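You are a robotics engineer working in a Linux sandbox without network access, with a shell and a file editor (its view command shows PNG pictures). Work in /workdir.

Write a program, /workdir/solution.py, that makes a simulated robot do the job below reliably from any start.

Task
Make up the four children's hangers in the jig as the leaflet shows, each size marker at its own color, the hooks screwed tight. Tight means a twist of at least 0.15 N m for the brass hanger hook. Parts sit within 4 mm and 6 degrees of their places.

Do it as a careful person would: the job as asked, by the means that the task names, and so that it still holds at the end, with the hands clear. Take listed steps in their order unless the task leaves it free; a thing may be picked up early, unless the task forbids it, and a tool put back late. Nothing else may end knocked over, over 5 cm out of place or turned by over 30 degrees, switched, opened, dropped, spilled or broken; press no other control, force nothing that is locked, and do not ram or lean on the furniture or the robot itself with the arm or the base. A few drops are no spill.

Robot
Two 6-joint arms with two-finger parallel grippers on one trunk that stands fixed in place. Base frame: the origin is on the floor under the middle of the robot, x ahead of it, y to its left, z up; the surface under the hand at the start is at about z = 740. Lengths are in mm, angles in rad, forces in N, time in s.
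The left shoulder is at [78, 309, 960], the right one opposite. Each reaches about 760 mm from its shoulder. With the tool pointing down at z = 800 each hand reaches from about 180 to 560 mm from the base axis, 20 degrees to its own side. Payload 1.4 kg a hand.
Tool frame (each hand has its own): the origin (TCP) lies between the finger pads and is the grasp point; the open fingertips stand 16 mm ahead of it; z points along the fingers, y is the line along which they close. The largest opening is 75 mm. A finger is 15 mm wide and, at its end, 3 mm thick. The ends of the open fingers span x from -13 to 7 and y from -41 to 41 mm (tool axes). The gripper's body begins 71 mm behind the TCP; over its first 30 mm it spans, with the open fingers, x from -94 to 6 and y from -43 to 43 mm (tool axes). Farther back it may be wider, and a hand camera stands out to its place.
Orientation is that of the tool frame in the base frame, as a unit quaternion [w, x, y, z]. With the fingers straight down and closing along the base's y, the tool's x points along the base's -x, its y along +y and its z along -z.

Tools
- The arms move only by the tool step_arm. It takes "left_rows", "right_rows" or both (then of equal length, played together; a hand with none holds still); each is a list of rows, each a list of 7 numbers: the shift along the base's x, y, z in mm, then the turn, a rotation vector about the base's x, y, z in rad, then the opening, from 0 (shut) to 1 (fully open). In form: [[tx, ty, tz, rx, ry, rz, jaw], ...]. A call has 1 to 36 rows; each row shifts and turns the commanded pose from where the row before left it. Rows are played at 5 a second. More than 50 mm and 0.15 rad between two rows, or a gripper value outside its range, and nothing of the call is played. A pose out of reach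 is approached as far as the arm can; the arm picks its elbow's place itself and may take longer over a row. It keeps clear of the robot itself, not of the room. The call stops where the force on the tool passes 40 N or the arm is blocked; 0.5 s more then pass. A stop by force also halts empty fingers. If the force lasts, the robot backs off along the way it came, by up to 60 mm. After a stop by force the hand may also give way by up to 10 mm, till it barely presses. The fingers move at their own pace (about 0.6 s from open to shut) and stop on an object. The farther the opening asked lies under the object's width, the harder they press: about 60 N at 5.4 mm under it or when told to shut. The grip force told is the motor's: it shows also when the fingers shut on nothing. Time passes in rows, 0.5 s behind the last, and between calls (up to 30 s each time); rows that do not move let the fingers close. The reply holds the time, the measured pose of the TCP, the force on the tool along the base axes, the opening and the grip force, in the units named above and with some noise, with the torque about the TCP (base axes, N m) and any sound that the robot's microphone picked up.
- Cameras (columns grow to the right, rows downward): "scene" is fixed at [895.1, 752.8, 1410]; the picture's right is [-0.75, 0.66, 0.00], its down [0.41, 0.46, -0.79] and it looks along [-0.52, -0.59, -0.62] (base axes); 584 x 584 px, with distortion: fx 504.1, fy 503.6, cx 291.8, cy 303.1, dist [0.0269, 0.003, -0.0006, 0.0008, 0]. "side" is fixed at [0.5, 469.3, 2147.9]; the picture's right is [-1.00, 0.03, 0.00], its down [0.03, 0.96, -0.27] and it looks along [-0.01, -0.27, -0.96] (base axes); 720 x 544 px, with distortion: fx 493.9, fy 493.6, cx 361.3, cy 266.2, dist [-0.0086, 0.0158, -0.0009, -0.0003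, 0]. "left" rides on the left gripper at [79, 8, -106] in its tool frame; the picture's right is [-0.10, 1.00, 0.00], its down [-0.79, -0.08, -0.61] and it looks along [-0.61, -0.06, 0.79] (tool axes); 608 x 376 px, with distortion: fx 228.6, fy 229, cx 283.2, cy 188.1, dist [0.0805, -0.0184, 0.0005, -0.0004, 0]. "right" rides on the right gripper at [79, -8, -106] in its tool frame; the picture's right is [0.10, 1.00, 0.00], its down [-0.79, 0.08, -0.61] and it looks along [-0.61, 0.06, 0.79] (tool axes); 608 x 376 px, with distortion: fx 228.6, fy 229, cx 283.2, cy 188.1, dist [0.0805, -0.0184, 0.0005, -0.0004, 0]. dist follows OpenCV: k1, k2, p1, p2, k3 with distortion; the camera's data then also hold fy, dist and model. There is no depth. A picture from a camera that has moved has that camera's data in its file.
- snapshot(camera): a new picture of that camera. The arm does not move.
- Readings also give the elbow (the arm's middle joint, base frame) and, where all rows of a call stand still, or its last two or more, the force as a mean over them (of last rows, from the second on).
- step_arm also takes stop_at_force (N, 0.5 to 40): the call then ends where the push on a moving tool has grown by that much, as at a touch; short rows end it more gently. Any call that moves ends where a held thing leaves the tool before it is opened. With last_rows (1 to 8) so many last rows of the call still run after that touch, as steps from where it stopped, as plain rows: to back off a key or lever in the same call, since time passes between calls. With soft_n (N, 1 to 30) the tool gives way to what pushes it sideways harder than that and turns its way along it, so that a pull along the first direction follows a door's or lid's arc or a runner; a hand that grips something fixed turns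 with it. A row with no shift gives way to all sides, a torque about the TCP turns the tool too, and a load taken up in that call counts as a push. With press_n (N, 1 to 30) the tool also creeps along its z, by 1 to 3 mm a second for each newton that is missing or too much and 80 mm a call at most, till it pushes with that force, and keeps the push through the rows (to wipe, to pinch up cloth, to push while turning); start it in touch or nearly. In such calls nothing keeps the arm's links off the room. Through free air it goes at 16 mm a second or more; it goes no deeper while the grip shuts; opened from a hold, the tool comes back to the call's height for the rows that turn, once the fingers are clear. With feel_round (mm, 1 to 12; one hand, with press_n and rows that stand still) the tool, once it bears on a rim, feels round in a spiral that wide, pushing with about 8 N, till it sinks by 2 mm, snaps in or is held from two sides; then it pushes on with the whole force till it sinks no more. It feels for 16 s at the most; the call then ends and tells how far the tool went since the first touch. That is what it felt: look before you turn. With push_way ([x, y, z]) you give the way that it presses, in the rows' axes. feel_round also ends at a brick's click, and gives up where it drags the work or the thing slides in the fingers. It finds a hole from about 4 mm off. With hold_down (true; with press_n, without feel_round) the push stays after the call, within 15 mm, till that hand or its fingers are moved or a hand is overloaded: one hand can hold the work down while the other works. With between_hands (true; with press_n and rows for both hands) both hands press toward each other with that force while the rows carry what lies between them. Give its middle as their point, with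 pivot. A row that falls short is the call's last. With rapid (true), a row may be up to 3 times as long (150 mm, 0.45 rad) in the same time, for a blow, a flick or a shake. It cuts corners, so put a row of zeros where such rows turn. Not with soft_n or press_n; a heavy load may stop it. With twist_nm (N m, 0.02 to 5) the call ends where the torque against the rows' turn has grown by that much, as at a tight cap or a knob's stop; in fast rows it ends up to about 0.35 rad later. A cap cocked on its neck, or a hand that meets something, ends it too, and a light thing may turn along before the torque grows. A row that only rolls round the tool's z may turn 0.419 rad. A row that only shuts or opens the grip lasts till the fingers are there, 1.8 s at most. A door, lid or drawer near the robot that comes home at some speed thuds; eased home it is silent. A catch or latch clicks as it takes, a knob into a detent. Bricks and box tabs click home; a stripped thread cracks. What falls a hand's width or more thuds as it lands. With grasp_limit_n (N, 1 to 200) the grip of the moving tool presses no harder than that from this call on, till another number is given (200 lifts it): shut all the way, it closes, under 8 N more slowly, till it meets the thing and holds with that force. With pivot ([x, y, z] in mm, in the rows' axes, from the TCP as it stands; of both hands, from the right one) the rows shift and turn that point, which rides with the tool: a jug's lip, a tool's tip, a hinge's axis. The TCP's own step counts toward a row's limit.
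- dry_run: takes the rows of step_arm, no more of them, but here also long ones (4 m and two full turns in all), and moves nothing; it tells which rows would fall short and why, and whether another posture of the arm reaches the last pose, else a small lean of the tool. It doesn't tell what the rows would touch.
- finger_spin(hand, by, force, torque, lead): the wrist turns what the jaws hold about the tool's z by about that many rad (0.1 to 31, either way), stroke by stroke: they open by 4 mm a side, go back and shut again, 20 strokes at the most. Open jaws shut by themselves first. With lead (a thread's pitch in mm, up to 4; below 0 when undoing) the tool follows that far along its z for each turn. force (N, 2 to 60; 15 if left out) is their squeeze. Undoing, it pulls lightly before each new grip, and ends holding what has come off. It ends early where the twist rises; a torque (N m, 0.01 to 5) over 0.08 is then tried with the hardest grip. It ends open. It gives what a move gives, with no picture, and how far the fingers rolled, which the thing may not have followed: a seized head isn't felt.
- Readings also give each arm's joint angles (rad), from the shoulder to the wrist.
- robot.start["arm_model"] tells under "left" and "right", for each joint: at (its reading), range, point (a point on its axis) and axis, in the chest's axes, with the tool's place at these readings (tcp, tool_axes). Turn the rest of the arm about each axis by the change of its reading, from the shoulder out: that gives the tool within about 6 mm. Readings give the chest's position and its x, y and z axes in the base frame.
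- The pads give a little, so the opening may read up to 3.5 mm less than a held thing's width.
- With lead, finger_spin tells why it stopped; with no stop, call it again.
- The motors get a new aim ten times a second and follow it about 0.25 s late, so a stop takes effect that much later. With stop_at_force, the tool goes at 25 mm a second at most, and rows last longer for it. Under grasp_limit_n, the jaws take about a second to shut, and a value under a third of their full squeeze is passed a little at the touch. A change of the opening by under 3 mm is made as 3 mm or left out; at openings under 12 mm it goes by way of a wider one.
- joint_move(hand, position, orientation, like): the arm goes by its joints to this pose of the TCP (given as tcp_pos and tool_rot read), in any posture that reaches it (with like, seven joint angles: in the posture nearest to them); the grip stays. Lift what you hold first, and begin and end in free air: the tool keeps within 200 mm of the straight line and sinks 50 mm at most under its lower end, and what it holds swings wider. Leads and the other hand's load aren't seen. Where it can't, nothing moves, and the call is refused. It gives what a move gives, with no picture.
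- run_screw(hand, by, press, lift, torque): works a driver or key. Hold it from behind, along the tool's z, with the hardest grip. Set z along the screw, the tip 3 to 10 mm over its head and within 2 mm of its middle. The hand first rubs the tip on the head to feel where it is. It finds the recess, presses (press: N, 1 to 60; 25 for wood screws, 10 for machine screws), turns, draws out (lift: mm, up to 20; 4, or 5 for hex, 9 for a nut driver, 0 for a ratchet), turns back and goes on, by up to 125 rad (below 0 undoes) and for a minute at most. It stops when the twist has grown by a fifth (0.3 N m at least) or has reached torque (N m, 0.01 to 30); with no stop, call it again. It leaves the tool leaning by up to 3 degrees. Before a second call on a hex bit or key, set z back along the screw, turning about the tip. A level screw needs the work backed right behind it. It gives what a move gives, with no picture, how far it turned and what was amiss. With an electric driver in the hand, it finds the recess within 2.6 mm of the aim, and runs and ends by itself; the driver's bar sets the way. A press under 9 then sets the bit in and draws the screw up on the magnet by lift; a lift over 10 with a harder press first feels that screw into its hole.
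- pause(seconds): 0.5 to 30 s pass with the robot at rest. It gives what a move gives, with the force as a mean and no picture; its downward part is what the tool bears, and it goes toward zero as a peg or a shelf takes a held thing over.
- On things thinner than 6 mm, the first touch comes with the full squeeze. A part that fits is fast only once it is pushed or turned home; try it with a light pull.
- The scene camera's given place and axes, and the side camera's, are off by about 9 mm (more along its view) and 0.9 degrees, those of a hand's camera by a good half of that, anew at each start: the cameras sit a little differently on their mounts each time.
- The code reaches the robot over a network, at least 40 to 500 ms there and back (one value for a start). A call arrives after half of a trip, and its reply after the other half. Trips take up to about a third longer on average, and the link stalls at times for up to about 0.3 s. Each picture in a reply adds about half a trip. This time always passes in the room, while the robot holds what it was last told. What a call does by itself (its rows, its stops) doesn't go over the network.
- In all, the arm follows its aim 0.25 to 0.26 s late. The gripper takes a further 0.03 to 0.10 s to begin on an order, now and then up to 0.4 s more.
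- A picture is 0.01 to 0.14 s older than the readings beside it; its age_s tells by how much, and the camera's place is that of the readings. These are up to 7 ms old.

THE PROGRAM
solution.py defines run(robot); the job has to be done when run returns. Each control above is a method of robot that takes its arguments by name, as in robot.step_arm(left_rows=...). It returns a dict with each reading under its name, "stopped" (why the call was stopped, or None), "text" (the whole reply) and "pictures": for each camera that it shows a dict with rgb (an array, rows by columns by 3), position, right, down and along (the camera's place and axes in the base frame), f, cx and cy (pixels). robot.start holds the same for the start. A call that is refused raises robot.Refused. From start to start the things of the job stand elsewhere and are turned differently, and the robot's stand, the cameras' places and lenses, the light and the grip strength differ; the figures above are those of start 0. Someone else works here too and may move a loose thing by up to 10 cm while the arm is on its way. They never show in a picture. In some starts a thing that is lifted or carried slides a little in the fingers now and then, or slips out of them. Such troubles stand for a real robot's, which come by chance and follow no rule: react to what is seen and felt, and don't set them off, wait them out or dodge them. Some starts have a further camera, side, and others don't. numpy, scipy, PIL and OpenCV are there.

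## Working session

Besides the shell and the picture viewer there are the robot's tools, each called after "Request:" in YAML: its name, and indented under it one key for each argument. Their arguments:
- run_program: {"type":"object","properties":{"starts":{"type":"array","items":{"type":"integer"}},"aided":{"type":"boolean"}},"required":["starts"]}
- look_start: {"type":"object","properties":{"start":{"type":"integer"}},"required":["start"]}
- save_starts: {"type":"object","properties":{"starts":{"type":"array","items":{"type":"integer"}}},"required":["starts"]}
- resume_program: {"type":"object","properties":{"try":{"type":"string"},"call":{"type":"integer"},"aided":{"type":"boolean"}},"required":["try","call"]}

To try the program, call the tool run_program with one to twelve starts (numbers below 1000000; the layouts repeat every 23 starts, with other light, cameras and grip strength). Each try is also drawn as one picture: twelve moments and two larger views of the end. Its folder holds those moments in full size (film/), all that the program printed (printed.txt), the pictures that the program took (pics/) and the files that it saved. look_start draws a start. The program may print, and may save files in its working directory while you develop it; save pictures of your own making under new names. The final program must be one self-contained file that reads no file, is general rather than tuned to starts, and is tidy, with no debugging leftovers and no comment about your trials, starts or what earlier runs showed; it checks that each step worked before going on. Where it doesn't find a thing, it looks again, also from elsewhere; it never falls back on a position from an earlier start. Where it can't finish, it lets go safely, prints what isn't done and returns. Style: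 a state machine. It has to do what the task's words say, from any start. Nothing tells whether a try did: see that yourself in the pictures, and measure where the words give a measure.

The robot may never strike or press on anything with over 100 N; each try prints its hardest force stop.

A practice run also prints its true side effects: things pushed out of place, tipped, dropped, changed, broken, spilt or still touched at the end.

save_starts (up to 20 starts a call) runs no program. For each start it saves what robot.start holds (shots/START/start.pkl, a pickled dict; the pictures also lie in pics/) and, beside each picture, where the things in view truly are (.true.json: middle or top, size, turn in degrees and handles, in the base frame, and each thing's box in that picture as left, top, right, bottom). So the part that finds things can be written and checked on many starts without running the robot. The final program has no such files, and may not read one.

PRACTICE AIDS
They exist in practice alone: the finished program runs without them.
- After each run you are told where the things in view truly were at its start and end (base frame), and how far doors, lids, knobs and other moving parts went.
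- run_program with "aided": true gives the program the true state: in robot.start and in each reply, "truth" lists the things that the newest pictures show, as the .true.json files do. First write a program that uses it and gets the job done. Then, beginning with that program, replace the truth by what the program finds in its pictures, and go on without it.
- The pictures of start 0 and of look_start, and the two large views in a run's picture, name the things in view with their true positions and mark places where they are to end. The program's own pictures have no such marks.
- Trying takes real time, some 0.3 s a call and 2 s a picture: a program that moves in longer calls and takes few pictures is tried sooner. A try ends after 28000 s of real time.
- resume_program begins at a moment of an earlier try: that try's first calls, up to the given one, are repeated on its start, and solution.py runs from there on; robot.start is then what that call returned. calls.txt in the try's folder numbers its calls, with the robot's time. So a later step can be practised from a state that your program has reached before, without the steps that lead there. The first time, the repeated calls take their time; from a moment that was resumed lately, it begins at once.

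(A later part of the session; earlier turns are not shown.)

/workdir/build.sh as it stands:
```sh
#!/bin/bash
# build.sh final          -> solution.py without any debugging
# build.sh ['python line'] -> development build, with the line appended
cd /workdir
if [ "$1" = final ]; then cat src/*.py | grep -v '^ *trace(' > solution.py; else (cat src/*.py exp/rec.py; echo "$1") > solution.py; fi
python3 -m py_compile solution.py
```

```bash
cd /workdir && cat src/m_job.py src/h_read.py && cat exp/rec.py
```

```text
# ======================================================================================
# The job, as a state machine
# ======================================================================================

# Each arm first looks at these y from above, then at (y, yaw, pitch, roll) from many sides.
OVERVIEW = {"left": (520, 380, 230), "right": (-200, -60, 60)}
TOUR = {"left": [(480, 70, 0, 0), (480, 30, 20, 20), (400, -20, -12, -15), (200, -70, 5, -10), (60, -45, 25, 0),
                 (200, -10, -12, 18), (200, 60, 5, 0), (300, 0, 30, 0)],
        "right": [(120, 75, 10, 0), (100, 40, 25, 15), (-60, 25, -12, -18), (-100, 75, 0, 0), (-100, 0, 25, 0),
                  (-200, -20, -10, 18), (-150, -70, 5, 0), (-80, -40, 20, -15)]}
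FIXTURES = {"jig": ("left", (0, 400)), "rack": ("left", (250, 800)), "mat": ("right", (-400, 150))}
LAYERS = ("body", "ring", "size marker", "hook")
PATIENCE = 14


class Job:
    """Each state does one step, checks it, and returns the next state. A step that fails or is refused leads to `recover`."""

    def __init__(self, robot):
        self.robot, self.world = robot, World()
        self.left, self.right = (Arm(robot, hand, self.world) for hand in HANDS)
        self.resume = self.survey
        self.kind = self.slot = self.part = None
        self.attempts, self.given_up, self.inspected = collections.Counter(), set(), set()

    def run(self, state):
        while state:
            try:
                state = state()
            except Exception as setback:
                print("Setback: %s." % setback)
                self.attempts["setbacks"] += 1
                if self.attempts["setbacks"] > 6 * PATIENCE:
                    self.resume = self.finish
                state = self.recover if self.attempts["setbacks"] < 7 * PATIENCE else None

    def tires_of(self, what, patience=PATIENCE):
        self.attempts[what] += 1
        return self.attempts[what] > patience

    def nearer_arm(self, point):
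        return self.left if point[1] > 40 else self.right

    def survey(self):
        """Look the table over with both hand cameras, calibrate the arms on the fixtures, and find the parts."""
        if self.tires_of("survey", 3):
            return self.finish
        shift = 25 * (self.attempts["survey"] - 1)
        own, views = [], {hand: [] for hand in HANDS}
        for arm in (self.left, self.right):
            arm.jaws(WIDEST)
            sights = [((420, y), 330, (0, 0, 0)) for y in OVERVIEW[arm.hand]] + [((460, y), 290, angles) for y, *angles in TOUR[arm.hand]]
            for (x, y), distance, angles in sights:
                tool = arm.vantage(np.array([x + shift, y, TABLE]), distance + shift, *np.array(angles) * DEG)
                if tool is not None:
                    own += [arm.look()] * (arm.jaw > 0)
                    arm.travel(tool)
                    if arm.jaw > 0:
                        own.append(arm.look())
                        arm.shut(20)
                    views[arm.hand].append(arm.look())
            arm.park()
        self.take_in(own, views)
        self.left.margin = self.right.margin = 0.06
        self.resume = self.place_jig
        return self.place_jig

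    def take_in(self, own, views):
        """Learn from the survey's views, of the hands' own fingers and of the table."""
        world, every = self.world, views["left"] + views["right"]
        for view in own:
            world.rig.learn(view, ["fingers"])
        for name, (hand, within) in FIXTURES.items():
            groups = views[hand][:3], views[hand][3:]
            if name not in world.rig.fixtures and not any(find_fixture(world, name, group, within) for group in groups):
                raise Setback("the %s is not to be seen" % name)
        for view in every:
            world.learn(view)
        world.white = {hand: table_hue(views[hand]) for hand in HANDS}
        world.rig.refresh(every)
        if not read_patches(world, every):
            raise Setback("the colour patches are not to be seen")
        for view in own:
            world.rig.learn(view, ["fingers"])
        for view in every:
            world.learn(view)
        world.rig.refresh(every)
        for y in RACK_SLOTS:
            world.add("body", "rack", world.fixture("rack") @ pose((0, y, PLATE)))
        take_stock(world, [view for view in every if min(view.seen.values(), default=0) > 0.4])
        world.mark_bounds(every)
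        trace("survey", world.patches, world.edge, [{k: round(q, 2) for k, q in view.seen.items()} for view in every[::4]])
        trace(" | ".join("%s %s %d %.2f" % (part.kind, part.at.round(), tilt_of(part.pose) / DEG, part.grade) for part in world.parts))

    def place_jig(self):
        if self.attempts["jig"] and not find_again(self.left, "jig") and not self.tires_of("jig unseen", 2):
            raise Setback("the jig is not to be seen")
        goal = better_jig_place(self.world)
        if goal is None or self.tires_of("jig", 5):
            self.resume = self.choose
            return self.choose
        grip = jig_grip(self.left, goal)
        if grip is None:
            raise Setback("the jig cannot be reached")
        slide_jig(self.left, grip, goal)
        return self.place_jig

    def needs(self):
        """What is still to be mounted, as (layer, slot), in the leaflet's order and the far slots first."""
        world = self.world
        for layer in range(len(LAYERS)):
            origin = world.fixture("rack")[:3, 3] if layer == 0 else arm_base("left")
            for slot in sorted(range(len(SLOTS)), key=lambda k: -norm(slot_poses(world, k)[0][:3, 3] - origin)):
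                stack = world.stack(slot)
                if len(stack) <= layer or not stack[layer].done:
                    yield layer, slot

    def choose(self):
        world = self.world
        need = next((need for need in self.needs() if need[1] not in self.given_up), None)
        if need is None:
            return self.inspect
        layer, self.slot = need
        if self.tires_of(need):
            self.given_up.add(self.slot)
            return self.choose
        self.kind = world.patches[self.slot] if layer == 2 else LAYERS[layer]
        trace("==", self.kind, self.slot, self.attempts[need])
        if len(world.stack(self.slot)) > layer:
            self.part = world.stack(self.slot)[layer]
            return self.check
        clear = gap([part.solid for part in world.loose(self.kind)], [part.solid for part in world.stack(self.slot)], 5.0) >= 5
        if layer > 0 and clear and is_askew(world, self.slot, 5.0, 3.5) and not self.tires_of(("askew", self.slot), 3):
            return self.align
        goal = slot_poses(world, self.slot)[0][:3, 3] if layer == 0 else arm_base("left")
        self.part = min(world.loose(self.kind), default=None,
                        key=lambda part: norm(part.at - goal) / 100 + part.trials + 3 * (part.grade < SURE) - 2 * (part is self.part))
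        return self.seek if self.part is None else self.examine

    def seek(self):
        """Look for a missing part: first where one was last lost, then all over the table."""
        world, random = self.world, np.random.default_rng(self.attempts["seek"])
        self.attempts["seek"] += 1
        places = [np.r_[x, y, TABLE] + np.r_[random.uniform(-40, 40, 2), 0] for x in (370, 590) for y in (-260, -80, 90, 270, 480)]
        if world.last_loss is not None:
            near = np.r_[world.last_loss[:2], TABLE]
            places = [near] + sorted(places, key=lambda place: norm(place - near))
        known, world.fallen = world.sure_of(self.kind), False
        for count, place in enumerate(places):
            if count == 1:
                find_again(self.nearer_arm(world.fixture(home_of(self.kind))[:3, 3]), home_of(self.kind))
            take_stock(world, look_round(self.nearer_arm(place), place, 270.0, (-45, 0, 45)), [self.kind], place)
            if world.sure_of(self.kind) > known:
                break
        return self.choose

    def examine(self):
        """Measure the chosen part. A marker's top is told by its print, and is to end on top unless turning it over fails."""
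        world, part = self.world, self.part
        arm = self.left if upright(part) and norm((part.at - arm_base("left"))[:2]) < 530 else self.nearer_arm(part.at)
        views = look_round(arm, part.at)
        take_stock(world, views, [part.kind], part.at)
        if part not in world.parts:
            return self.choose
        if part.kind in COLOURS:
            part.put(at_rest(world, part.kind, part.pose))
            part.inverted = is_upside_down(arm, part, views)
            if part.inverted and not self.tires_of(("turn over", part.kind), 5):
                part.put(part.pose @ TURNED_OVER)
        return self.fetch

    def fetch(self):
        """Get the part into the left hand as it is to be mounted, or else bring it a step nearer to that."""
        world, part, slot, left, right = self.world, self.part, self.slot, self.left, self.right
        if upright(part):
            grip = best_grip(left, part, mounting_grips(part.kind), lambda g: mounting_pose(left, part.kind, g.hold, slot) is not None)
            if grip:
                pick(left, part, grip)
                return self.mount
        grip = best_grip(right, part, offering_grips(part.kind), lambda g: meeting(right, left, part.kind, g.hold, slot) is not None)
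        if grip:
            pick(right, part, grip)
            return self.pass_on
        if carry(part, self.nearer_arm(part.at)):
            part.trials += self.tires_of(("carry", self.kind, slot), 1)
            return self.choose
        return self.make_room

    def make_room(self):
        """The part cannot be taken where it is: draw it nearer, carry a neighbour off, or shove it clear."""
        part, arm = self.part, self.nearer_arm(self.part.at)
        others = [(gap([other.solid], [part.solid], 45.0), other) for other in self.world.loose() if other is not part and other.kind != "body"]
        neighbours = [other for room, other in sorted(others, key=lambda pair: pair[0]) if room < 45]
        if part.kind == "hook" and rake(arm, part) or any(carry(other, arm) for other in neighbours):
            return self.choose
        if part.kind in DISCS and any(shove(hand, part) for hand in either_arm(arm)):
            return self.choose
        raise Setback("there is no way to take the %s" % part.kind)

    def pass_on(self):
        plan = meeting(self.right, self.left, self.kind, self.right.hold, self.slot)
        if plan is None:
            raise Setback("the %s cannot be passed on as it is held" % self.kind)
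        hand_over(self.right, self.left, *plan)
        return self.mount

    def mount(self):
        self.left.make_way(slot_poses(self.world, self.slot)[0][:3, 3])
        {"body": seat_body, "hook": start_hook}.get(self.kind, thread_disc)(self.left, self.slot)
        self.part.grade = 1.0
        return self.screw if self.kind == "hook" else self.check

    def screw(self):
        screw_hook(self.left, self.slot)
        return self.check

    def check(self):
        """Look at the part just mounted. One that is not home counts as loose again; a hook is screwed on."""
        world, part, slot = self.world, self.part, self.slot
        views = look_at_hanger(self.left, slot, (-55, 0, 55) if part.kind in ("body", "hook") else (-45, 45))
        if part.kind == "body":
            seen = measure_hanger(world, slot, views) > 0.35
            part.done = seen and (len(world.stack(slot)) > 1 or not is_askew(world, slot, 2.5 + 0.4 * part.trials, 4.0))
        else:
            measure_on_stud(world, part, views)
            measure_hanger(world, slot, views, IN_SLOT / 2)
            height = measure_on_stud(world, part, views)
            seen = height is not None
            part.done = seen and height < 2.5 and (part.twist > TWIST or part.kind != "hook")
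        if not seen:
            for gone in world.stack(slot)[world.stack(slot).index(part):]:
                world.lose(gone)
            return self.seek
        if not part.done and part.kind == "hook":
            return self.screw
        if not part.done:
            part.slot, part.trials = None, part.trials + 1
        return self.choose

    def align(self):
        self.part = None
        if not any(straighten(arm, self.slot) for arm in (self.left, self.right)):
            raise Setback("the hanger cannot be reached")
        measure_hanger(self.world, self.slot, look_at_hanger(self.left, self.slot))
        return self.choose

    def inspect(self):
        """Look at each finished hanger once more, and have one straightened that has shifted in its slot."""
        world = self.world
        for self.slot in set(range(len(SLOTS))) - self.given_up - self.inspected:
            if measure_hanger(world, self.slot, look_at_hanger(self.left, self.slot)) < 0.35:
                world.stack(self.slot)[0].done = False
                return self.choose
            if is_askew(world, self.slot, 2.2, 3.0) and not self.tires_of(("inspect", self.slot), 3):
                return self.align
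            self.inspected.add(self.slot)
        return self.put_jig_back

    def jig_is_out(self):
        return self.world.jig_home is not None and displacement(self.world.fixture("jig"), self.world.jig_home) > 1

    def put_jig_back(self):
        """Slide the jig back to where it stood; the hangers are then looked over again."""
        if not self.jig_is_out() or self.tires_of("jig back", 8):
            return self.finish
        for goal, arm in ((goal, arm) for goal in ways_back(self.world) for arm in (self.left, self.right)):
            grip = jig_grip(arm, goal)
            if grip is not None:
                self.part = None
                self.inspected.clear()
                find_again(arm, "jig")
                slide_jig(arm, grip, goal)
                find_again(self.left, "jig")
                return self.inspect
        return self.finish

    def free_hands(self):
        """Put down what is held, open what is shut on something, and lift the hands."""
        for arm in sorted((self.right, self.left), key=lambda arm: arm.held is not None):
            if arm.held and not self.tires_of(("put down", self.attempts["setbacks"] // 3), 2):
                back_off(arm, 25.0)
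                set_down(arm)
            if arm.held:
                put_down_anyhow(arm)
            if arm.jaw == 0:
                arm.jaws(arm.opening + 16)
            if arm.tool[2, 3] < TABLE + 130 or arm.clearance(arm.tool, self.world.solids(), enough=25.0) < 25:
                back_off(arm, max(HOVER, TABLE + 135 - arm.tool[2, 3]))

    def recover(self):
        if self.part:
            self.part.trials += 1
        self.free_hands()
        if self.resume != self.choose:
            return self.resume
        find_again(self.left, "jig")
        return self.seek if self.world.fallen else self.choose

    def finish(self):
        self.resume = self.finish
        self.free_hands()
        self.right.park()
        self.left.park()

    def report(self):
        if not self.world.patches:
            return print("Not done: the jig, the rack and the mat were not all found, so nothing was mounted.")
        for layer, slot in self.needs():
            print("Not done: the %s at the %s patch." % (LAYERS[layer], self.world.patches[slot]))
        crooked = [slot for slot in self.inspected if is_askew(self.world, slot, 4.0, 6.0)]
        for slot in crooked:
            print("Not done: the hanger at the %s patch does not sit straight." % self.world.patches[slot])
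        inverted = [part for part in self.world.mounted() if part.inverted]
        for part in inverted:
            print("Not done: the %s size marker is upside down." % part.kind)
        if self.jig_is_out():
            print("Not done: the jig is not back where it stood.")
        if not any(self.needs()) and not crooked and not inverted:
            twists = ", ".join("%.2f" % self.world.stack(slot)[-1].twist for slot in range(len(SLOTS)))
            print("All four hangers are made up; their hooks are tight at %s N m." % twists)


def run(robot):
    job = Job(robot)
    job.run(job.survey)
    job.report()


# ======================================================================================
# Reading which way up a size marker is
# ======================================================================================

# The size is printed twice round the barrel; its strokes are given in mm, to the right and upward.
LETTER_Y = [(0.8, 4.3), (3.9, -0.6), (3.9, -4.5), (3.9, -0.6), (7, 4.3)]
DIGITS = {"pink": [(-6.8, 2.6), (-5.8, 3.9), (-4.3, 4.1), (-2.6, 3.1), (-2.4, 1.2), (-6.7, -4), (-1.7, -4.1)],
          "yellow": [(-2.9, -4.5), (-2.9, 4.3), (-7.2, -2.3), (-1.2, -2.4)],
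          "green": [(-2, 3.3), (-4.3, 4.2), (-6.2, 2.9), (-6.8, -0.4), (-6.2, -3.4), (-4.2, -4.4), (-2, -3), (-2, -0.5), (-4.1, 0.8), (-6.4, -0.4)],
          "blue": [(-6.3, 1.2), (-6.3, 3.3), (-4.3, 4.3), (-2.3, 3.3), (-2.3, 1.2), (-6.7, -1), (-6.7, -3.3), (-4.3, -4.4), (-1.9, -3.3),
                   (-1.9, -1), (-6.3, 1.2)]}
INK = {"pink": -1, "yellow": -1, "green": 1, "blue": 1}
COLUMNS, ROWS = 120, 23
CELL = 2 * math.pi * MARKER_RADIUS / COLUMNS


def lettering(colour):
    """The unrolled barrel of an upright marker."""
    half = np.zeros((ROWS, COLUMNS // 2), np.uint8)
    for stroke in (DIGITS[colour], LETTER_Y):
        cells = np.array(stroke) * (1, -1) / CELL + (COLUMNS // 4, ROWS // 2)
        cv2.polylines(half, [np.round(cells * 8).astype(np.int32)], False, 255, 1, cv2.LINE_AA, 3)
    return np.tile(cv2.GaussianBlur(half / 255.0, (0, 0), 1.3), 2)


def unrolled(view, part, screens):
    """The ink that a view shows round a marker's barrel, and how well it shows each cell."""
    frame = best_fit(*part.solid, [view], np.array([1.5] * 3 + [0.5 * DEG] * 3), screens, (3, 2, 2))[0]
    normals = np.array([level(k * CELL / MARKER_RADIUS) for k in range(COLUMNS)])
    points = apply(frame, normals * MARKER_RADIUS + EZ * CELL * (ROWS // 2 - np.arange(ROWS))[:, None, None]).reshape(-1, 3)
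    pixels, shown = view.locate(points)
    for shape, place in screens:
        shown &= ~shape.hides(apply(inverse(place), view.eye), apply(inverse(place), points), 2.0)
    sight = (view.eye - points).reshape(ROWS, COLUMNS, 3)
    facing = (unit(sight) * (normals @ frame[:3, :3].T)).sum(2)
    weights = shown.reshape(ROWS, COLUMNS) * (facing > 0.25) * (facing * 150 / np.linalg.norm(sight, axis=2)) ** 2
    if not weights.any():
        return weights, weights
    colours = view.sample(view.smooth, pixels.reshape(ROWS, COLUMNS, 2))
    plain = np.median(colours[weights > 0], axis=0)
    return INK[part.kind] * (colours[..., 0] - plain[0]) / (plain.max() + 8), weights


def reads_upright(world, part, views):
    """How much better the size matches with the marker's z as its top than as its foot; near 0 where it cannot be read."""
    print_up = lettering(part.kind)
    patterns = np.array([[np.roll(image, k, 1) for k in range(COLUMNS // 2)] for image in (print_up, print_up[::-1, ::-1])])
    angles, heights = np.meshgrid(np.arange(COLUMNS) * CELL / MARKER_RADIUS, np.linspace(1, -1, ROWS))
    shading = np.stack([np.ones_like(angles), np.cos(angles), np.sin(angles), heights], 2)
    products, pattern_power, ink_power = np.zeros(patterns.shape[:2]), 0.5, 0.2
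    for ink, weights in (unrolled(view, part, world.solids([part])) for view in views):
        cells, roots = weights > 0, np.sqrt(weights[weights > 0])
        if cells.sum() > 200:
            basis = np.linalg.qr(shading[cells] * roots[:, None])[0]
            slack = np.array([np.roll(patterns, shift, (2, 3))[..., cells] for shift in itertools.product((0, -1, 1), repeat=2)])
            seen, sought = (values - values @ basis @ basis.T for values in (ink[cells] * roots, slack * roots))
            products += (sought @ seen).max(0)
            pattern_power, ink_power = pattern_power + (sought[0] ** 2).sum(2), ink_power + seen @ seen
    top, foot = (products / np.sqrt(pattern_power * ink_power)).max(1)
    trace("  reads", part.kind, len(views), top, foot)
    return top ** 2 - foot ** 2


import glob, os, pickle, time, traceback
np.set_printoptions(suppress=True,precision=1,linewidth=400)
def show(a,b): return difference(a,b)/[1,1,1,DEG,DEG,DEG]
def show_in(tool,a,b): return np.r_[tool[:3,:3].T@(b[:3,3]-a[:3,3]),tool[:3,:3].T@turn_vector(b[:3,:3]@a[:3,:3].T)/DEG]
TRACE=[]
def fmt(x):
    if isinstance(x,(float,np.floating)): return '%.2f'%x
    if isinstance(x,dict): return '{'+' '.join(f'{k}:{fmt(v)}' for k,v in x.items())+'}'
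    if isinstance(x,(list,tuple)): return '('+' '.join(map(fmt,x))+')'
    return ' '.join(str(x).split()) if isinstance(x,np.ndarray) else str(x)
def trace(*a):
    r=Rec.one
    with open('trace.txt','a') as f: f.write(f'{r.n:4d} '+' '.join(map(fmt,a))+'\n')
class Rec:
    one=None
    def __init__(s,robot):
        Rec.one=s; s.r=robot; s.start=robot.start; s.Refused=robot.Refused; s.n=0; s.t=robot.start.get('t',0); s.log=[]; s.keep(robot.start,'start',{})
    def keep(s,o,name,kw):
        s.log.append(dict(o,call=name,kw=kw,n=s.n,pictures={c:{k:v for k,v in p.items() if k!='rgb'} for c,p in (o.get('pictures') or {}).items()}))
    def __getattr__(s,name):
        def f(**kw):
            s.n+=1; o=getattr(s.r,name)(**kw); s.keep(o,name,kw); s.last=o; s.t=o.get('t',s.t)
            for line in o.get('text','').split('\n'):
                if any(w in line.lower() for w in ('sound','heard','thud','click','crack')): trace('SOUND',line[:200])
            return o
        return f
    def save(s): pickle.dump(s.log,open('log.pkl','wb'))
def dump(job,name):
    w=job.world; r=job.robot; ix=lambda p: w.parts.index(p) if p in w.parts else None
    os.makedirs('st',exist_ok=True)
    pickle.dump(dict(rig={k:q for k,q in vars(w.rig).items() if k!='shapes'},world={k:q for k,q in vars(w).items() if k not in('rig','arms','parts','keep_out')},
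      keep_out=[(s.low,s.high,p) for s,p in w.keep_out],state=name,resume=job.resume.__name__,part=ix(job.part),
      job={k:q for k,q in vars(job).items() if k not in('robot','world','left','right','resume','part')},
      parts=[{k:q for k,q in vars(p).items() if k not in('shape','rig')} for p in w.parts],n=r.n,number=next(View.numbers),
      arms={h:dict({k:q for k,q in vars(a).items() if k not in('robot','world','rig','held')},held=ix(a.held)) for h,a in w.arms.items()}),open(f'st/{r.n:04d}_{name}.pkl','wb'))
def restore(job,f):
    w=job.world; s=pickle.load(open(f,'rb')); vars(w.rig).update(s['rig']); w.rig.shapes={n:SHAPES[n] for n in w.rig.fixtures}; vars(w).update(s['world'])
    w.keep_out=[(Shape([box(*np.c_[a,b].ravel(),None,200)]),p) for a,b,p in s['keep_out']]
    for d in s['parts']:
        p=Part('ring',w.rig,'mat',np.eye(4),0); vars(p).update(d,shape=SHAPES[d['kind']]); w.parts.append(p)
    for h,d in s['arms'].items(): vars(w.arms[h]).update(d); w.arms[h].held=None if d['held'] is None else w.parts[d['held']]
    vars(job).update(s['job']); job.resume=getattr(job,s['resume']); job.part=None if s['part'] is None else w.parts[s['part']]
    View.numbers=itertools.count(s['number']+1); job.robot.n=s['n']
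    return getattr(job,s['state'])
def wrap_states(job,until):
    def wrapped(name,f):
        def g(self):
            if name not in('survey','choose'): dump(self,name)
            trace('STATE',name,round(self.robot.t),'cpu',round(time.process_time()))
            if until(self,name): return None
            try: return f(self)
            except (Setback,self.robot.Refused) as e: trace('SETBACK',e,[fr.name for fr in traceback.extract_tb(e.__traceback__)][2:]); raise
            except Exception: trace('CRASH',traceback.format_exc()); print('CRASH'); raise
        g.__name__=name; return g
    for name in ('survey','place_jig','choose','seek','examine','fetch','make_room','align','pass_on','mount','screw','check','inspect','put_jig_back','recover','finish'):
        setattr(Job,name,wrapped(name,getattr(Job,name)))
def run(robot):
    robot=Rec(robot); wrap_states(None,UNTIL); job=Job(robot); state=job.survey
    try:
        if robot.t>0: state=restore(job,RESUME)
        state=BEFORE(job) or state; job.run(state); job.report()
    except Exception: trace(traceback.format_exc()); traceback.print_exc(limit=-2)
    finally: robot.save(); trace('END',round(robot.t),'cpu',round(time.process_time()))
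UNTIL=lambda job,name: job.attempts['setbacks']>12
BEFORE=lambda job: None
RESUME=None

def set_home(job,run):
    import re
    l=[l for l in open(f'/workdir/runs/{run}/trace.txt') if 'jig at' in l][0]
    x,y,a=map(float,re.search(r'\[(.*?)\]',l).group(1).split()); job.world.jig_home=flat_pose(x,y,TABLE,a*DEG)
```

```bash
cd /workdir && cat src/j_skills.py
```

```text
# ======================================================================================
# Looking closely, picking up, passing on and putting down
# ======================================================================================

AS_TAKEN = np.array([1.5, 0.3, 0.5, 0.7 * DEG, 1.5 * DEG, 0.7 * DEG])
SHIFTED = np.array([2.5, 1.0, 1.5, 2 * DEG, 1.5 * DEG, 4 * DEG])
SLID = np.array([5, 0.5, 5, 3 * DEG, 12 * DEG, 3 * DEG])


def look_round(arm, point, distance=210.0, sides=(-40, 40)):
    """Views of a point from several sides. One that shows no fixture to align it with is tried again from farther off."""
    views = {}
    arm.make_way(point)
    for side in sorted(sides, key=lambda s: abs(wrap(arm.bearing(point) + s * DEG - heading(-arm.tool[:3, 0])))):
        for farther in (0, 100):
            tool = arm.vantage(point, distance + farther, arm.bearing(point) + side * DEG, 8 * DEG)
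            if tool is not None and arm.route(tool) is not None:
                arm.travel(tool)
                view = arm.observe()
                views.setdefault(side, view)
                if max(view.seen.values(), default=0) > 0.38:
                    views[side] = view
                    break
    return list(views.values())


def find_again(arm, name):
    """Measure a fixture where it is believed to be, or else search round there. Tells whether it was seen."""
    before = arm.world.fixture(name)
    views = look_round(arm, before[:3, 3] + EZ * 20, 270.0, (-55, 0, 50))
    trace("seen", name, [view.seen for view in views], show(before, arm.world.fixture(name)))
    if views and np.median([view.seen.get(name, 0) for view in views]) > 0.42:
        return True
    return find_fixture(arm.world, name, views, (before[1, 3] - 150, before[1, 3] + 150))


def look_again(arm, part):
    """Measure a part once more from where the hand is; it has to be about where it was."""
    view = arm.observe()
    spread = SAME_LEVEL / (6 if part.kind == "body" else 1)
    frame, agreed = best_fit(*part.solid, [view], spread, arm.world.solids([part]), (5, 3, 2, 2))
    trace("  again", part.kind, agreed, apply(frame, part.shape.middle) - part.at, view.seen)
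    if agreed < (0.25 if part.kind == "hook" else 0.35):
        raise Setback("the %s is not where it was" % part.kind)
    part.put(shifted(part.pose, apply(frame, part.shape.middle) - part.at) if part.kind in DISCS else frame)


def is_upside_down(arm, part, views):
    """Whether a marker's z is its foot. Where these views leave that open, it is read from lower down."""
    verdict = reads_upright(arm.world, part, views)
    for side, pitch in ((0, 28), (-60, 28), (60, 28), (0, -15)):
        if -0.3 < verdict < 0.2:
            tool = arm.vantage(part.at, 150.0, arm.bearing(part.at) + side * DEG, pitch * DEG)
            if tool is not None and arm.route(tool) is not None:
                arm.travel(tool)
                views = views + [arm.observe()]
                verdict = reads_upright(arm.world, part, views)
    return verdict < -0.12 * part.pose[2, 2]


def look_at_load(arm):
    """Measure how the held part sits in the fingers, allowing for its having slid. Gives the view."""
    view = arm.observe()
    view.mask_gripper(2, load=False)
    shape, frame, axes = arm.held.shape, view.tool @ arm.hold, view.tool[:3, :3]
    guesses = (AS_TAKEN, WIDE_SPANS[2:]), (SHIFTED, WIDE_SPANS[1:]), (SLID, WIDE_SPANS)
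    fits = [fit(shape, frame, [view], spread, (), spans, axes) for spread, spans in guesses]
    if (fits[0][1] or 0) < 0.5:
        starts = [turned_about(frame, view.tool[:3, 3], turn(axes[:, 1] * angle * DEG)) for angle in (-12, 12, -25, 25)]
        starts += [shifted(frame, axes @ shift) for shift in ((6, 0, 0), (-6, 0, 0), (4, 0, 5), (-4, 0, 5))]
        fits += [fit(shape, start, [view], SLID, (), WIDE_SPANS, axes) for start in starts]
    trace("  load", arm.held.kind, arm.opening, [(round(q or 0, 2), show_in(view.tool, frame, f)) for f, q in fits[:3]], len(fits))

    def merit(result):
        """A change that shows little, as a shift along the camera's sight or a nod does, has to fit the better."""
        depths = [np.linalg.norm(apply(at, shape.core) - view.eye, axis=1) for at in (frame, result[0])]
        nod = abs(difference(frame, result[0])[3:] @ axes[:, 1]) / DEG
        return (result[1] or 0) + 0.08 * (result is fits[0]) - 0.045 * min(6.0, np.abs(depths[1] - depths[0]).mean() + nod / 4)

    trace("   merits", [merit(result) for result in fits])
    frame, agreed = max(fits, key=merit)
    if (agreed or 0) < 0.3:
        raise Setback("the %s does not sit in the fingers as it should" % arm.held.kind)
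    arm.hold = inverse(view.tool) @ frame
    view.load = shape, arm.hold
    view.mask_gripper(3)
    return view


def descend(arm, tool, height, slack=5.5):
    """Come in to a pose, or within `slack` of it; the last piece begins from a corrected place."""
    above = shifted(tool, way_in(tool) * height)
    arm.line(above)
    arm.settle(above, 0.7)
    if arm.push(-way_in(tool) * height, 4.0, rest=1) or apart(arm.tool, tool)[0] > slack:
        raise Setback("something is in the way of the fingers")
    if apart(arm.tool, tool)[0] <= 5.5:
        arm.settle(tool, 0.8, 2)


def grasp(arm, part, grip, frame):
    """Shut the fingers on a part that has this pose, and make sure that they hold it."""
    missed = inverse(arm.tool) @ frame @ grip.local
    arm.shut(SQUEEZE[part.kind])
    trace("  grasp", part.kind, missed[:3, 3], arm.opening, arm.force)
    if not max(1.8, grip.width - 3.5) < arm.opening < grip.width + 2.5:
        raise Setback("the fingers missed the %s" % part.kind)
    arm.take(part, shifted(grip.hold, missed[:3, 3] * (1, 0, 1)))


def pick(arm, part, grip):
    tool = part.pose @ grip.local
    trace("pick", arm.hand, part.kind, part.at, round(tilt_of(part.pose) / DEG), round(grip.cost, 1), tool[:3, 2], grip.opening)
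    arm.make_way(part.at)
    arm.jaws(grip.opening)
    arm.travel(shifted(tool, way_in(tool) * HOVER))
    look_again(arm, part)
    shift = way_out(arm, part, grip, ways_out(arm.world, part))
    if shift is None:
        raise Setback("the %s is caught under a hanger" % part.kind)
    descend(arm, part.pose @ grip.local, 18.0)
    if not grip.firm:
        arm.push(-EZ * 6.0, 3.0, rest=1)
    grasp(arm, part, grip, part.pose)
    if shift.any():
        arm.push(EZ * 2)
        arm.line(shifted(arm.aim, shift), 5.0, rest=1)
        part.put(shifted(part.pose, shift))
    back_off(arm, HOVER if grip.firm else 2 * HOVER)
    if grip.firm:
        look_at_load(arm)


def let_go(arm, anchor, slot=None, spare=14.0):
    part, frame, arm.held = arm.held, arm.tool @ arm.hold, None
    part.put(frame, anchor)
    part.slot = slot
    arm.jaws(arm.opening + spare)


def back_off(arm, height=HOVER):
    """Lift the hand straight out as far as the arm can; for the rest of the height it is drawn in too."""
    way = way_in(arm.aim)
    straight = max([up for up in np.linspace(0, height, 9) if arm.room(shifted(arm.aim, way * up)) > 0.02], default=0.0)
    above = arm.raised(shifted(arm.aim, way * straight), height - straight) if straight < height else None
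    arm.follow([shifted(arm.command, way * straight)] + ([] if above is None else [forward(arm.hand, above)[0]]), 10.0, rest=1)


def set_down(arm, firm=True):
    """Put the held part on a free spot, upright if that can be done, or else back where it was."""
    world, part = arm.world, arm.held
    tool = rack_pose(arm) if part.kind == "body" else None
    if tool is None:
        tool = resting_pose(arm, part, arm.hold, arm.opening + 14, free_spots(world, part, abs(arm.hold[2, 2]) > 0.7))
    if tool is None:
        tool = part.pose @ inverse(arm.hold)
    trace("set down", part.kind, tool[:3, 3], tool[:3, 2], round(tilt_of(tool @ arm.hold) / DEG))
    frame = tool @ arm.hold
    arm.make_way(tool[:3, 3])
    arm.travel(shifted(tool, way_in(tool) * (HOVER if firm else 2 * HOVER)))
    if firm:
        look_at_load(arm)
        tool = shifted(tool, EZ * (lowest([(part.shape, frame)]) - lowest([(part.shape, tool @ arm.hold)])))
    descend(arm, tool if firm else shifted(tool, EZ * 2), 8.0, 15.0)
    let_go(arm, "mat")
    part.put(at_rest(world, part.kind, part.pose))
    back_off(arm)


def put_down_anyhow(arm):
    """Lower the held part onto whatever is under it; afterwards it has to be looked for."""
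    for _ in range(12):
        room = arm.clearance(arm.aim, arm.world.solids(), enough=40.0)
        if room > 2 and arm.room(shifted(arm.aim, -EZ * room)) > 0.02:
            arm.push(-EZ * room, 8.0)
    arm.lose_load()


def either_arm(first):
    return sorted(first.world.arms.values(), key=lambda arm: arm is not first)


def carry(part, preferred):
    """Bring a part to a free spot with one arm or the other. Tells whether there was a way."""
    world = preferred.world
    spots = free_spots(world, part, upright(part))[:5]
    choices = [carrying_grips(world, part)]
    if part.kind in COLOURS and tilt_of(part.pose) > 50 * DEG:
        choices.insert(0, [grip for grip in choices[0] if grip.cost < 2])
    for grips, arm in itertools.product(choices, either_arm(preferred)):
        grip = best_grip(arm, part, grips, lambda g: resting_pose(arm, part, g.hold, g.opening, spots) is not None)
        if grip:
            arm.make_way(spots[0])
            pick(arm, part, grip)
            set_down(arm, grip.firm)
            return True
    return False


def other_hand_error(view, arm):
    """The small shift from where the arm's fingers are believed to be to where this view shows them."""
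    fingers = Group([(FINGERS[side], pose(EY * side * arm.opening / 2)) for side in (-1, 1)])
    frame, agreed = fit(fingers, arm.tool, [view], np.array([4, 4, 4] + [0.5 * DEG] * 3), [], (8, 5, 3, 2, 2))
    trace("  other hand", agreed, frame[:3, 3] - arm.tool[:3, 3])
    return (frame[:3, 3] - arm.tool[:3, 3]) * ((agreed or 0) > 0.4)


def hand_over(giver, taker, tool, grip):
    """Pass the held part from hand to hand, and measure from the side how the taker has it."""
    part = giver.held
    trace("hand over", tool[:3, 3], tool[:3, 2], (tool @ giver.hold @ grip.local)[:3, 2])
    giver.make_way(tool[:3, 3])
    giver.travel(tool)
    taker.jaws(grip.opening)
    before = giver.tool @ giver.hold @ grip.local @ pose(-EZ * 28)
    taker.travel(before)
    taker.settle(before, 1.0)
    view = look_at_load(giver)
    frame = shifted(giver.tool @ giver.hold, -other_hand_error(view, taker))
    taker.line(frame @ grip.local, 6.0)
    taker.settle(frame @ grip.local, 1.0, 2)
    grasp(taker, part, grip, frame)
    giver.held = None
    giver.jaws(giver.opening + 22)
    giver.line(giver.aim @ pose(-EZ * 35), 10.0)
    giver.jaws(WIDEST)
    view = giver.observe()
    fingers = shifted(taker.tool, other_hand_error(view, taker))
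    screens = hand_solids(taker.hand, fingers, taker.opening)
    frame, agreed = fit(part.shape, fingers @ taker.hold, [view], SLID / 2, screens, WIDE_SPANS[1:], fingers[:3, :3])
    trace("  from the side", agreed, show_in(fingers, fingers @ taker.hold, frame))
    if (agreed or 0) > 0.4:
        along_pads = difference(np.eye(4), inverse(fingers) @ frame @ inverse(taker.hold)) * (1, 0, 1, 0, 1, 0)
        taker.hold = nudge(np.eye(4), along_pads) @ taker.hold
    giver.park()


def rake(arm, part):
    """Draw a hook that lies beyond reach nearer, with the shut fingers in its loop. Tells whether there was a way."""
    world, base, options = arm.world, arm_base(arm.hand) * (1, 1, 0), []
    centre = apply(part.pose, EZ * LOOP_CENTRE) * (1, 1, 0)
    floor, gap_way = float(world.ground(centre)), unit(part.pose[:3, :3] @ (0.5, 0, -0.87))
    moves = list(itertools.product(range(-75, 76, 15), (30, 50, 75, 100, 130)))
    for (swing, length), whim in zip(moves, whims(part, len(moves))):
        way = level(arm.bearing(centre) + math.pi + swing * DEG)
        track = centre + np.outer(np.linspace(0, length + 8, 12), way)
        gain = norm(centre - base) - norm(track[-1] - base)
        if (world.ground(track, 10) <= floor).all() and gain > 15:
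            starts = ((centre + way * 7, 0.0), (centre + unit(base - centre) * 10, 1.5))
            for (start, risk), pitch, roll in itertools.product(starts, (25, 35, 43, 50, 56, 59), (0, 90, -90)):
                tool = pad_at(start, tool_axes(arm.bearing(centre), pitch * DEG) @ turn(EZ * roll * DEG), 0)
                tool[2, 3] += floor + 0.5 - lowest(hand_solids(arm.hand, tool, 0)[:2])
                cost = pitch / 10 - gain / 20 + 4 * max(0, way @ gap_way - 0.5) + risk + whim + strain(arm, tool)
                options.append((cost, (tool, 0.0, way * length)))
    return sweep_along(arm, part, options)


def shove(arm, part):
    """Push a disc that cannot be taken to where it has more room, best cradled by both fingertips. Tells whether there was a way."""
    world, radius, options = arm.world, part.shape.high[0], []
    things = np.vstack([apply(frame, shape.points) for shape, frame in world.solids([part])])
    tree = cKDTree(things[things[:, 2] > world.ground(things, 1.0) + 1, :2])

    def drawback(point):
        return max(0.0, radius + 25 - tree.query(point[:2])[0]) + 0.1 * norm(point - (world.edge + 130, 0, point[2]))

    moves = list(itertools.product(np.arange(0, 360, 15) * DEG, (15, 30, 50, 80, 120)))
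    stances = [(0, radius), (180, radius)] + [(yaw, 0.0) for yaw in range(0, 360, 45)]
    for (angle, length), whim in zip(moves, whims(part, len(moves))):
        gain, way = drawback(part.at) - drawback(part.at + level(angle) * length), level(angle)
        if gain > 3 and can_slide(world, part, way * length):
            for (yaw, opening), pitch in itertools.product(stances, (0, 15, 30, 42)):
                tool = pad_at(part.at - way * (radius + 8), tool_axes(angle + yaw * DEG, pitch * DEG), 0)
                tool[2, 3] += world.ground(tool[:3, 3], 4.0) + 4.0 - lowest(hand_solids(arm.hand, tool, opening)[:2])
                cost = pitch / 20 - gain / 4 + length / 40 + 3 * (opening == 0) + whim + strain(arm, tool)
                options.append((cost, (tool, opening, way * (length + 7))))
    return sweep_along(arm, part, options)


def sweep_along(arm, part, options):
    """Make the cheapest of these strokes over the ground for which there is room. Tells whether there was one."""
    obstacles = arm.world.keep_out + arm.world.solids([part])

    def extra(option):
        tool, opening, stroke = option
        cost = crowding(arm, tool, opening, obstacles)
        on_the_way = (crowding(arm, shifted(tool, stroke * k / 4), opening, obstacles, heights=(0,)) for k in (1, 2, 3, 4))
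        return cost if cost == np.inf else max(cost, *on_the_way)

    best = cheapest(options, extra)
    if best is None:
        return False
    tool, opening, stroke = best
    trace("sweep", part.kind, tool[:3, 3], tool[:3, 2], stroke)
    arm.make_way(part.at)
    arm.jaws(opening)
    arm.travel(shifted(tool, EZ * 30))
    arm.settle(shifted(tool, EZ * 30), 1.0)
    before = part.at
    look_again(arm, part)
    tool = shifted(tool, (part.at - before) * (1, 1, 0))
    arm.line(shifted(tool, EZ * 8))
    arm.settle(shifted(tool, EZ * 8), 0.8)
    arm.line(shifted(tool, -EZ * 2.5), 4.0, rest=1)
    arm.line(shifted(tool, stroke - EZ * 2.5), 6.0, rest=1)
    arm.line(shifted(tool, stroke - unit(stroke) * 6 + EZ * 15), 10.0)
    back_off(arm, 25.0)
    part.put(shifted(part.pose, stroke - unit(stroke) * 7))
    return True
```

```bash
cd /workdir && ./build.sh "UNTIL=lambda job,name: job.attempts['setbacks']>12 or job.robot.t>6000" && wc -l solution.py && nproc && cat tmp/v6.py && ls runs | tail -15
```

```text
3136 solution.py
2
import pickle,glob
for d in sorted(glob.glob('/workdir/runs/0[23]*')):
    try: L=pickle.load(open(d+'/log.pkl','rb'))
    except Exception: continue
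    if len(L)<1000: continue
    first,last={},{}
    for e in L:
        for t in e.get('truth') or []:
            if 'marker' in t['name']: first.setdefault(t['name'][0],t.get('tilt')); last[t['name'][0]]=t.get('tilt')
    s=int(d.split('start')[1]); x=[f'{k}:{first[k]}>{last[k]}' for k in first if first[k]>5 or last[k]>5]
    if first: print(d[14:],s%23,*x,end=' | ')
print()
import json
seen={}
for d in sorted(glob.glob('/workdir/shots/*')):
    s=int(d.split('/')[-1])%23
    for f in glob.glob(d+'/**/*.true.json',recursive=True):
        T=json.load(open(f)); T=T if isinstance(T,list) else next(v for v in T.values() if isinstance(v,list))
        for t in T:
            if 'marker' in t['name'] and t.get('tilt',0)>5: seen.setdefault(s,{})[t['name'][0]]=t['tilt']
print(sorted(seen.items()))
035_start119
036_start119
037_start119
038_start138
038_start140
038_start142
038_start145
038_start146
038_start149
038_start152
038_start153
038_start154
038_start155
038_start156
038_start158
```

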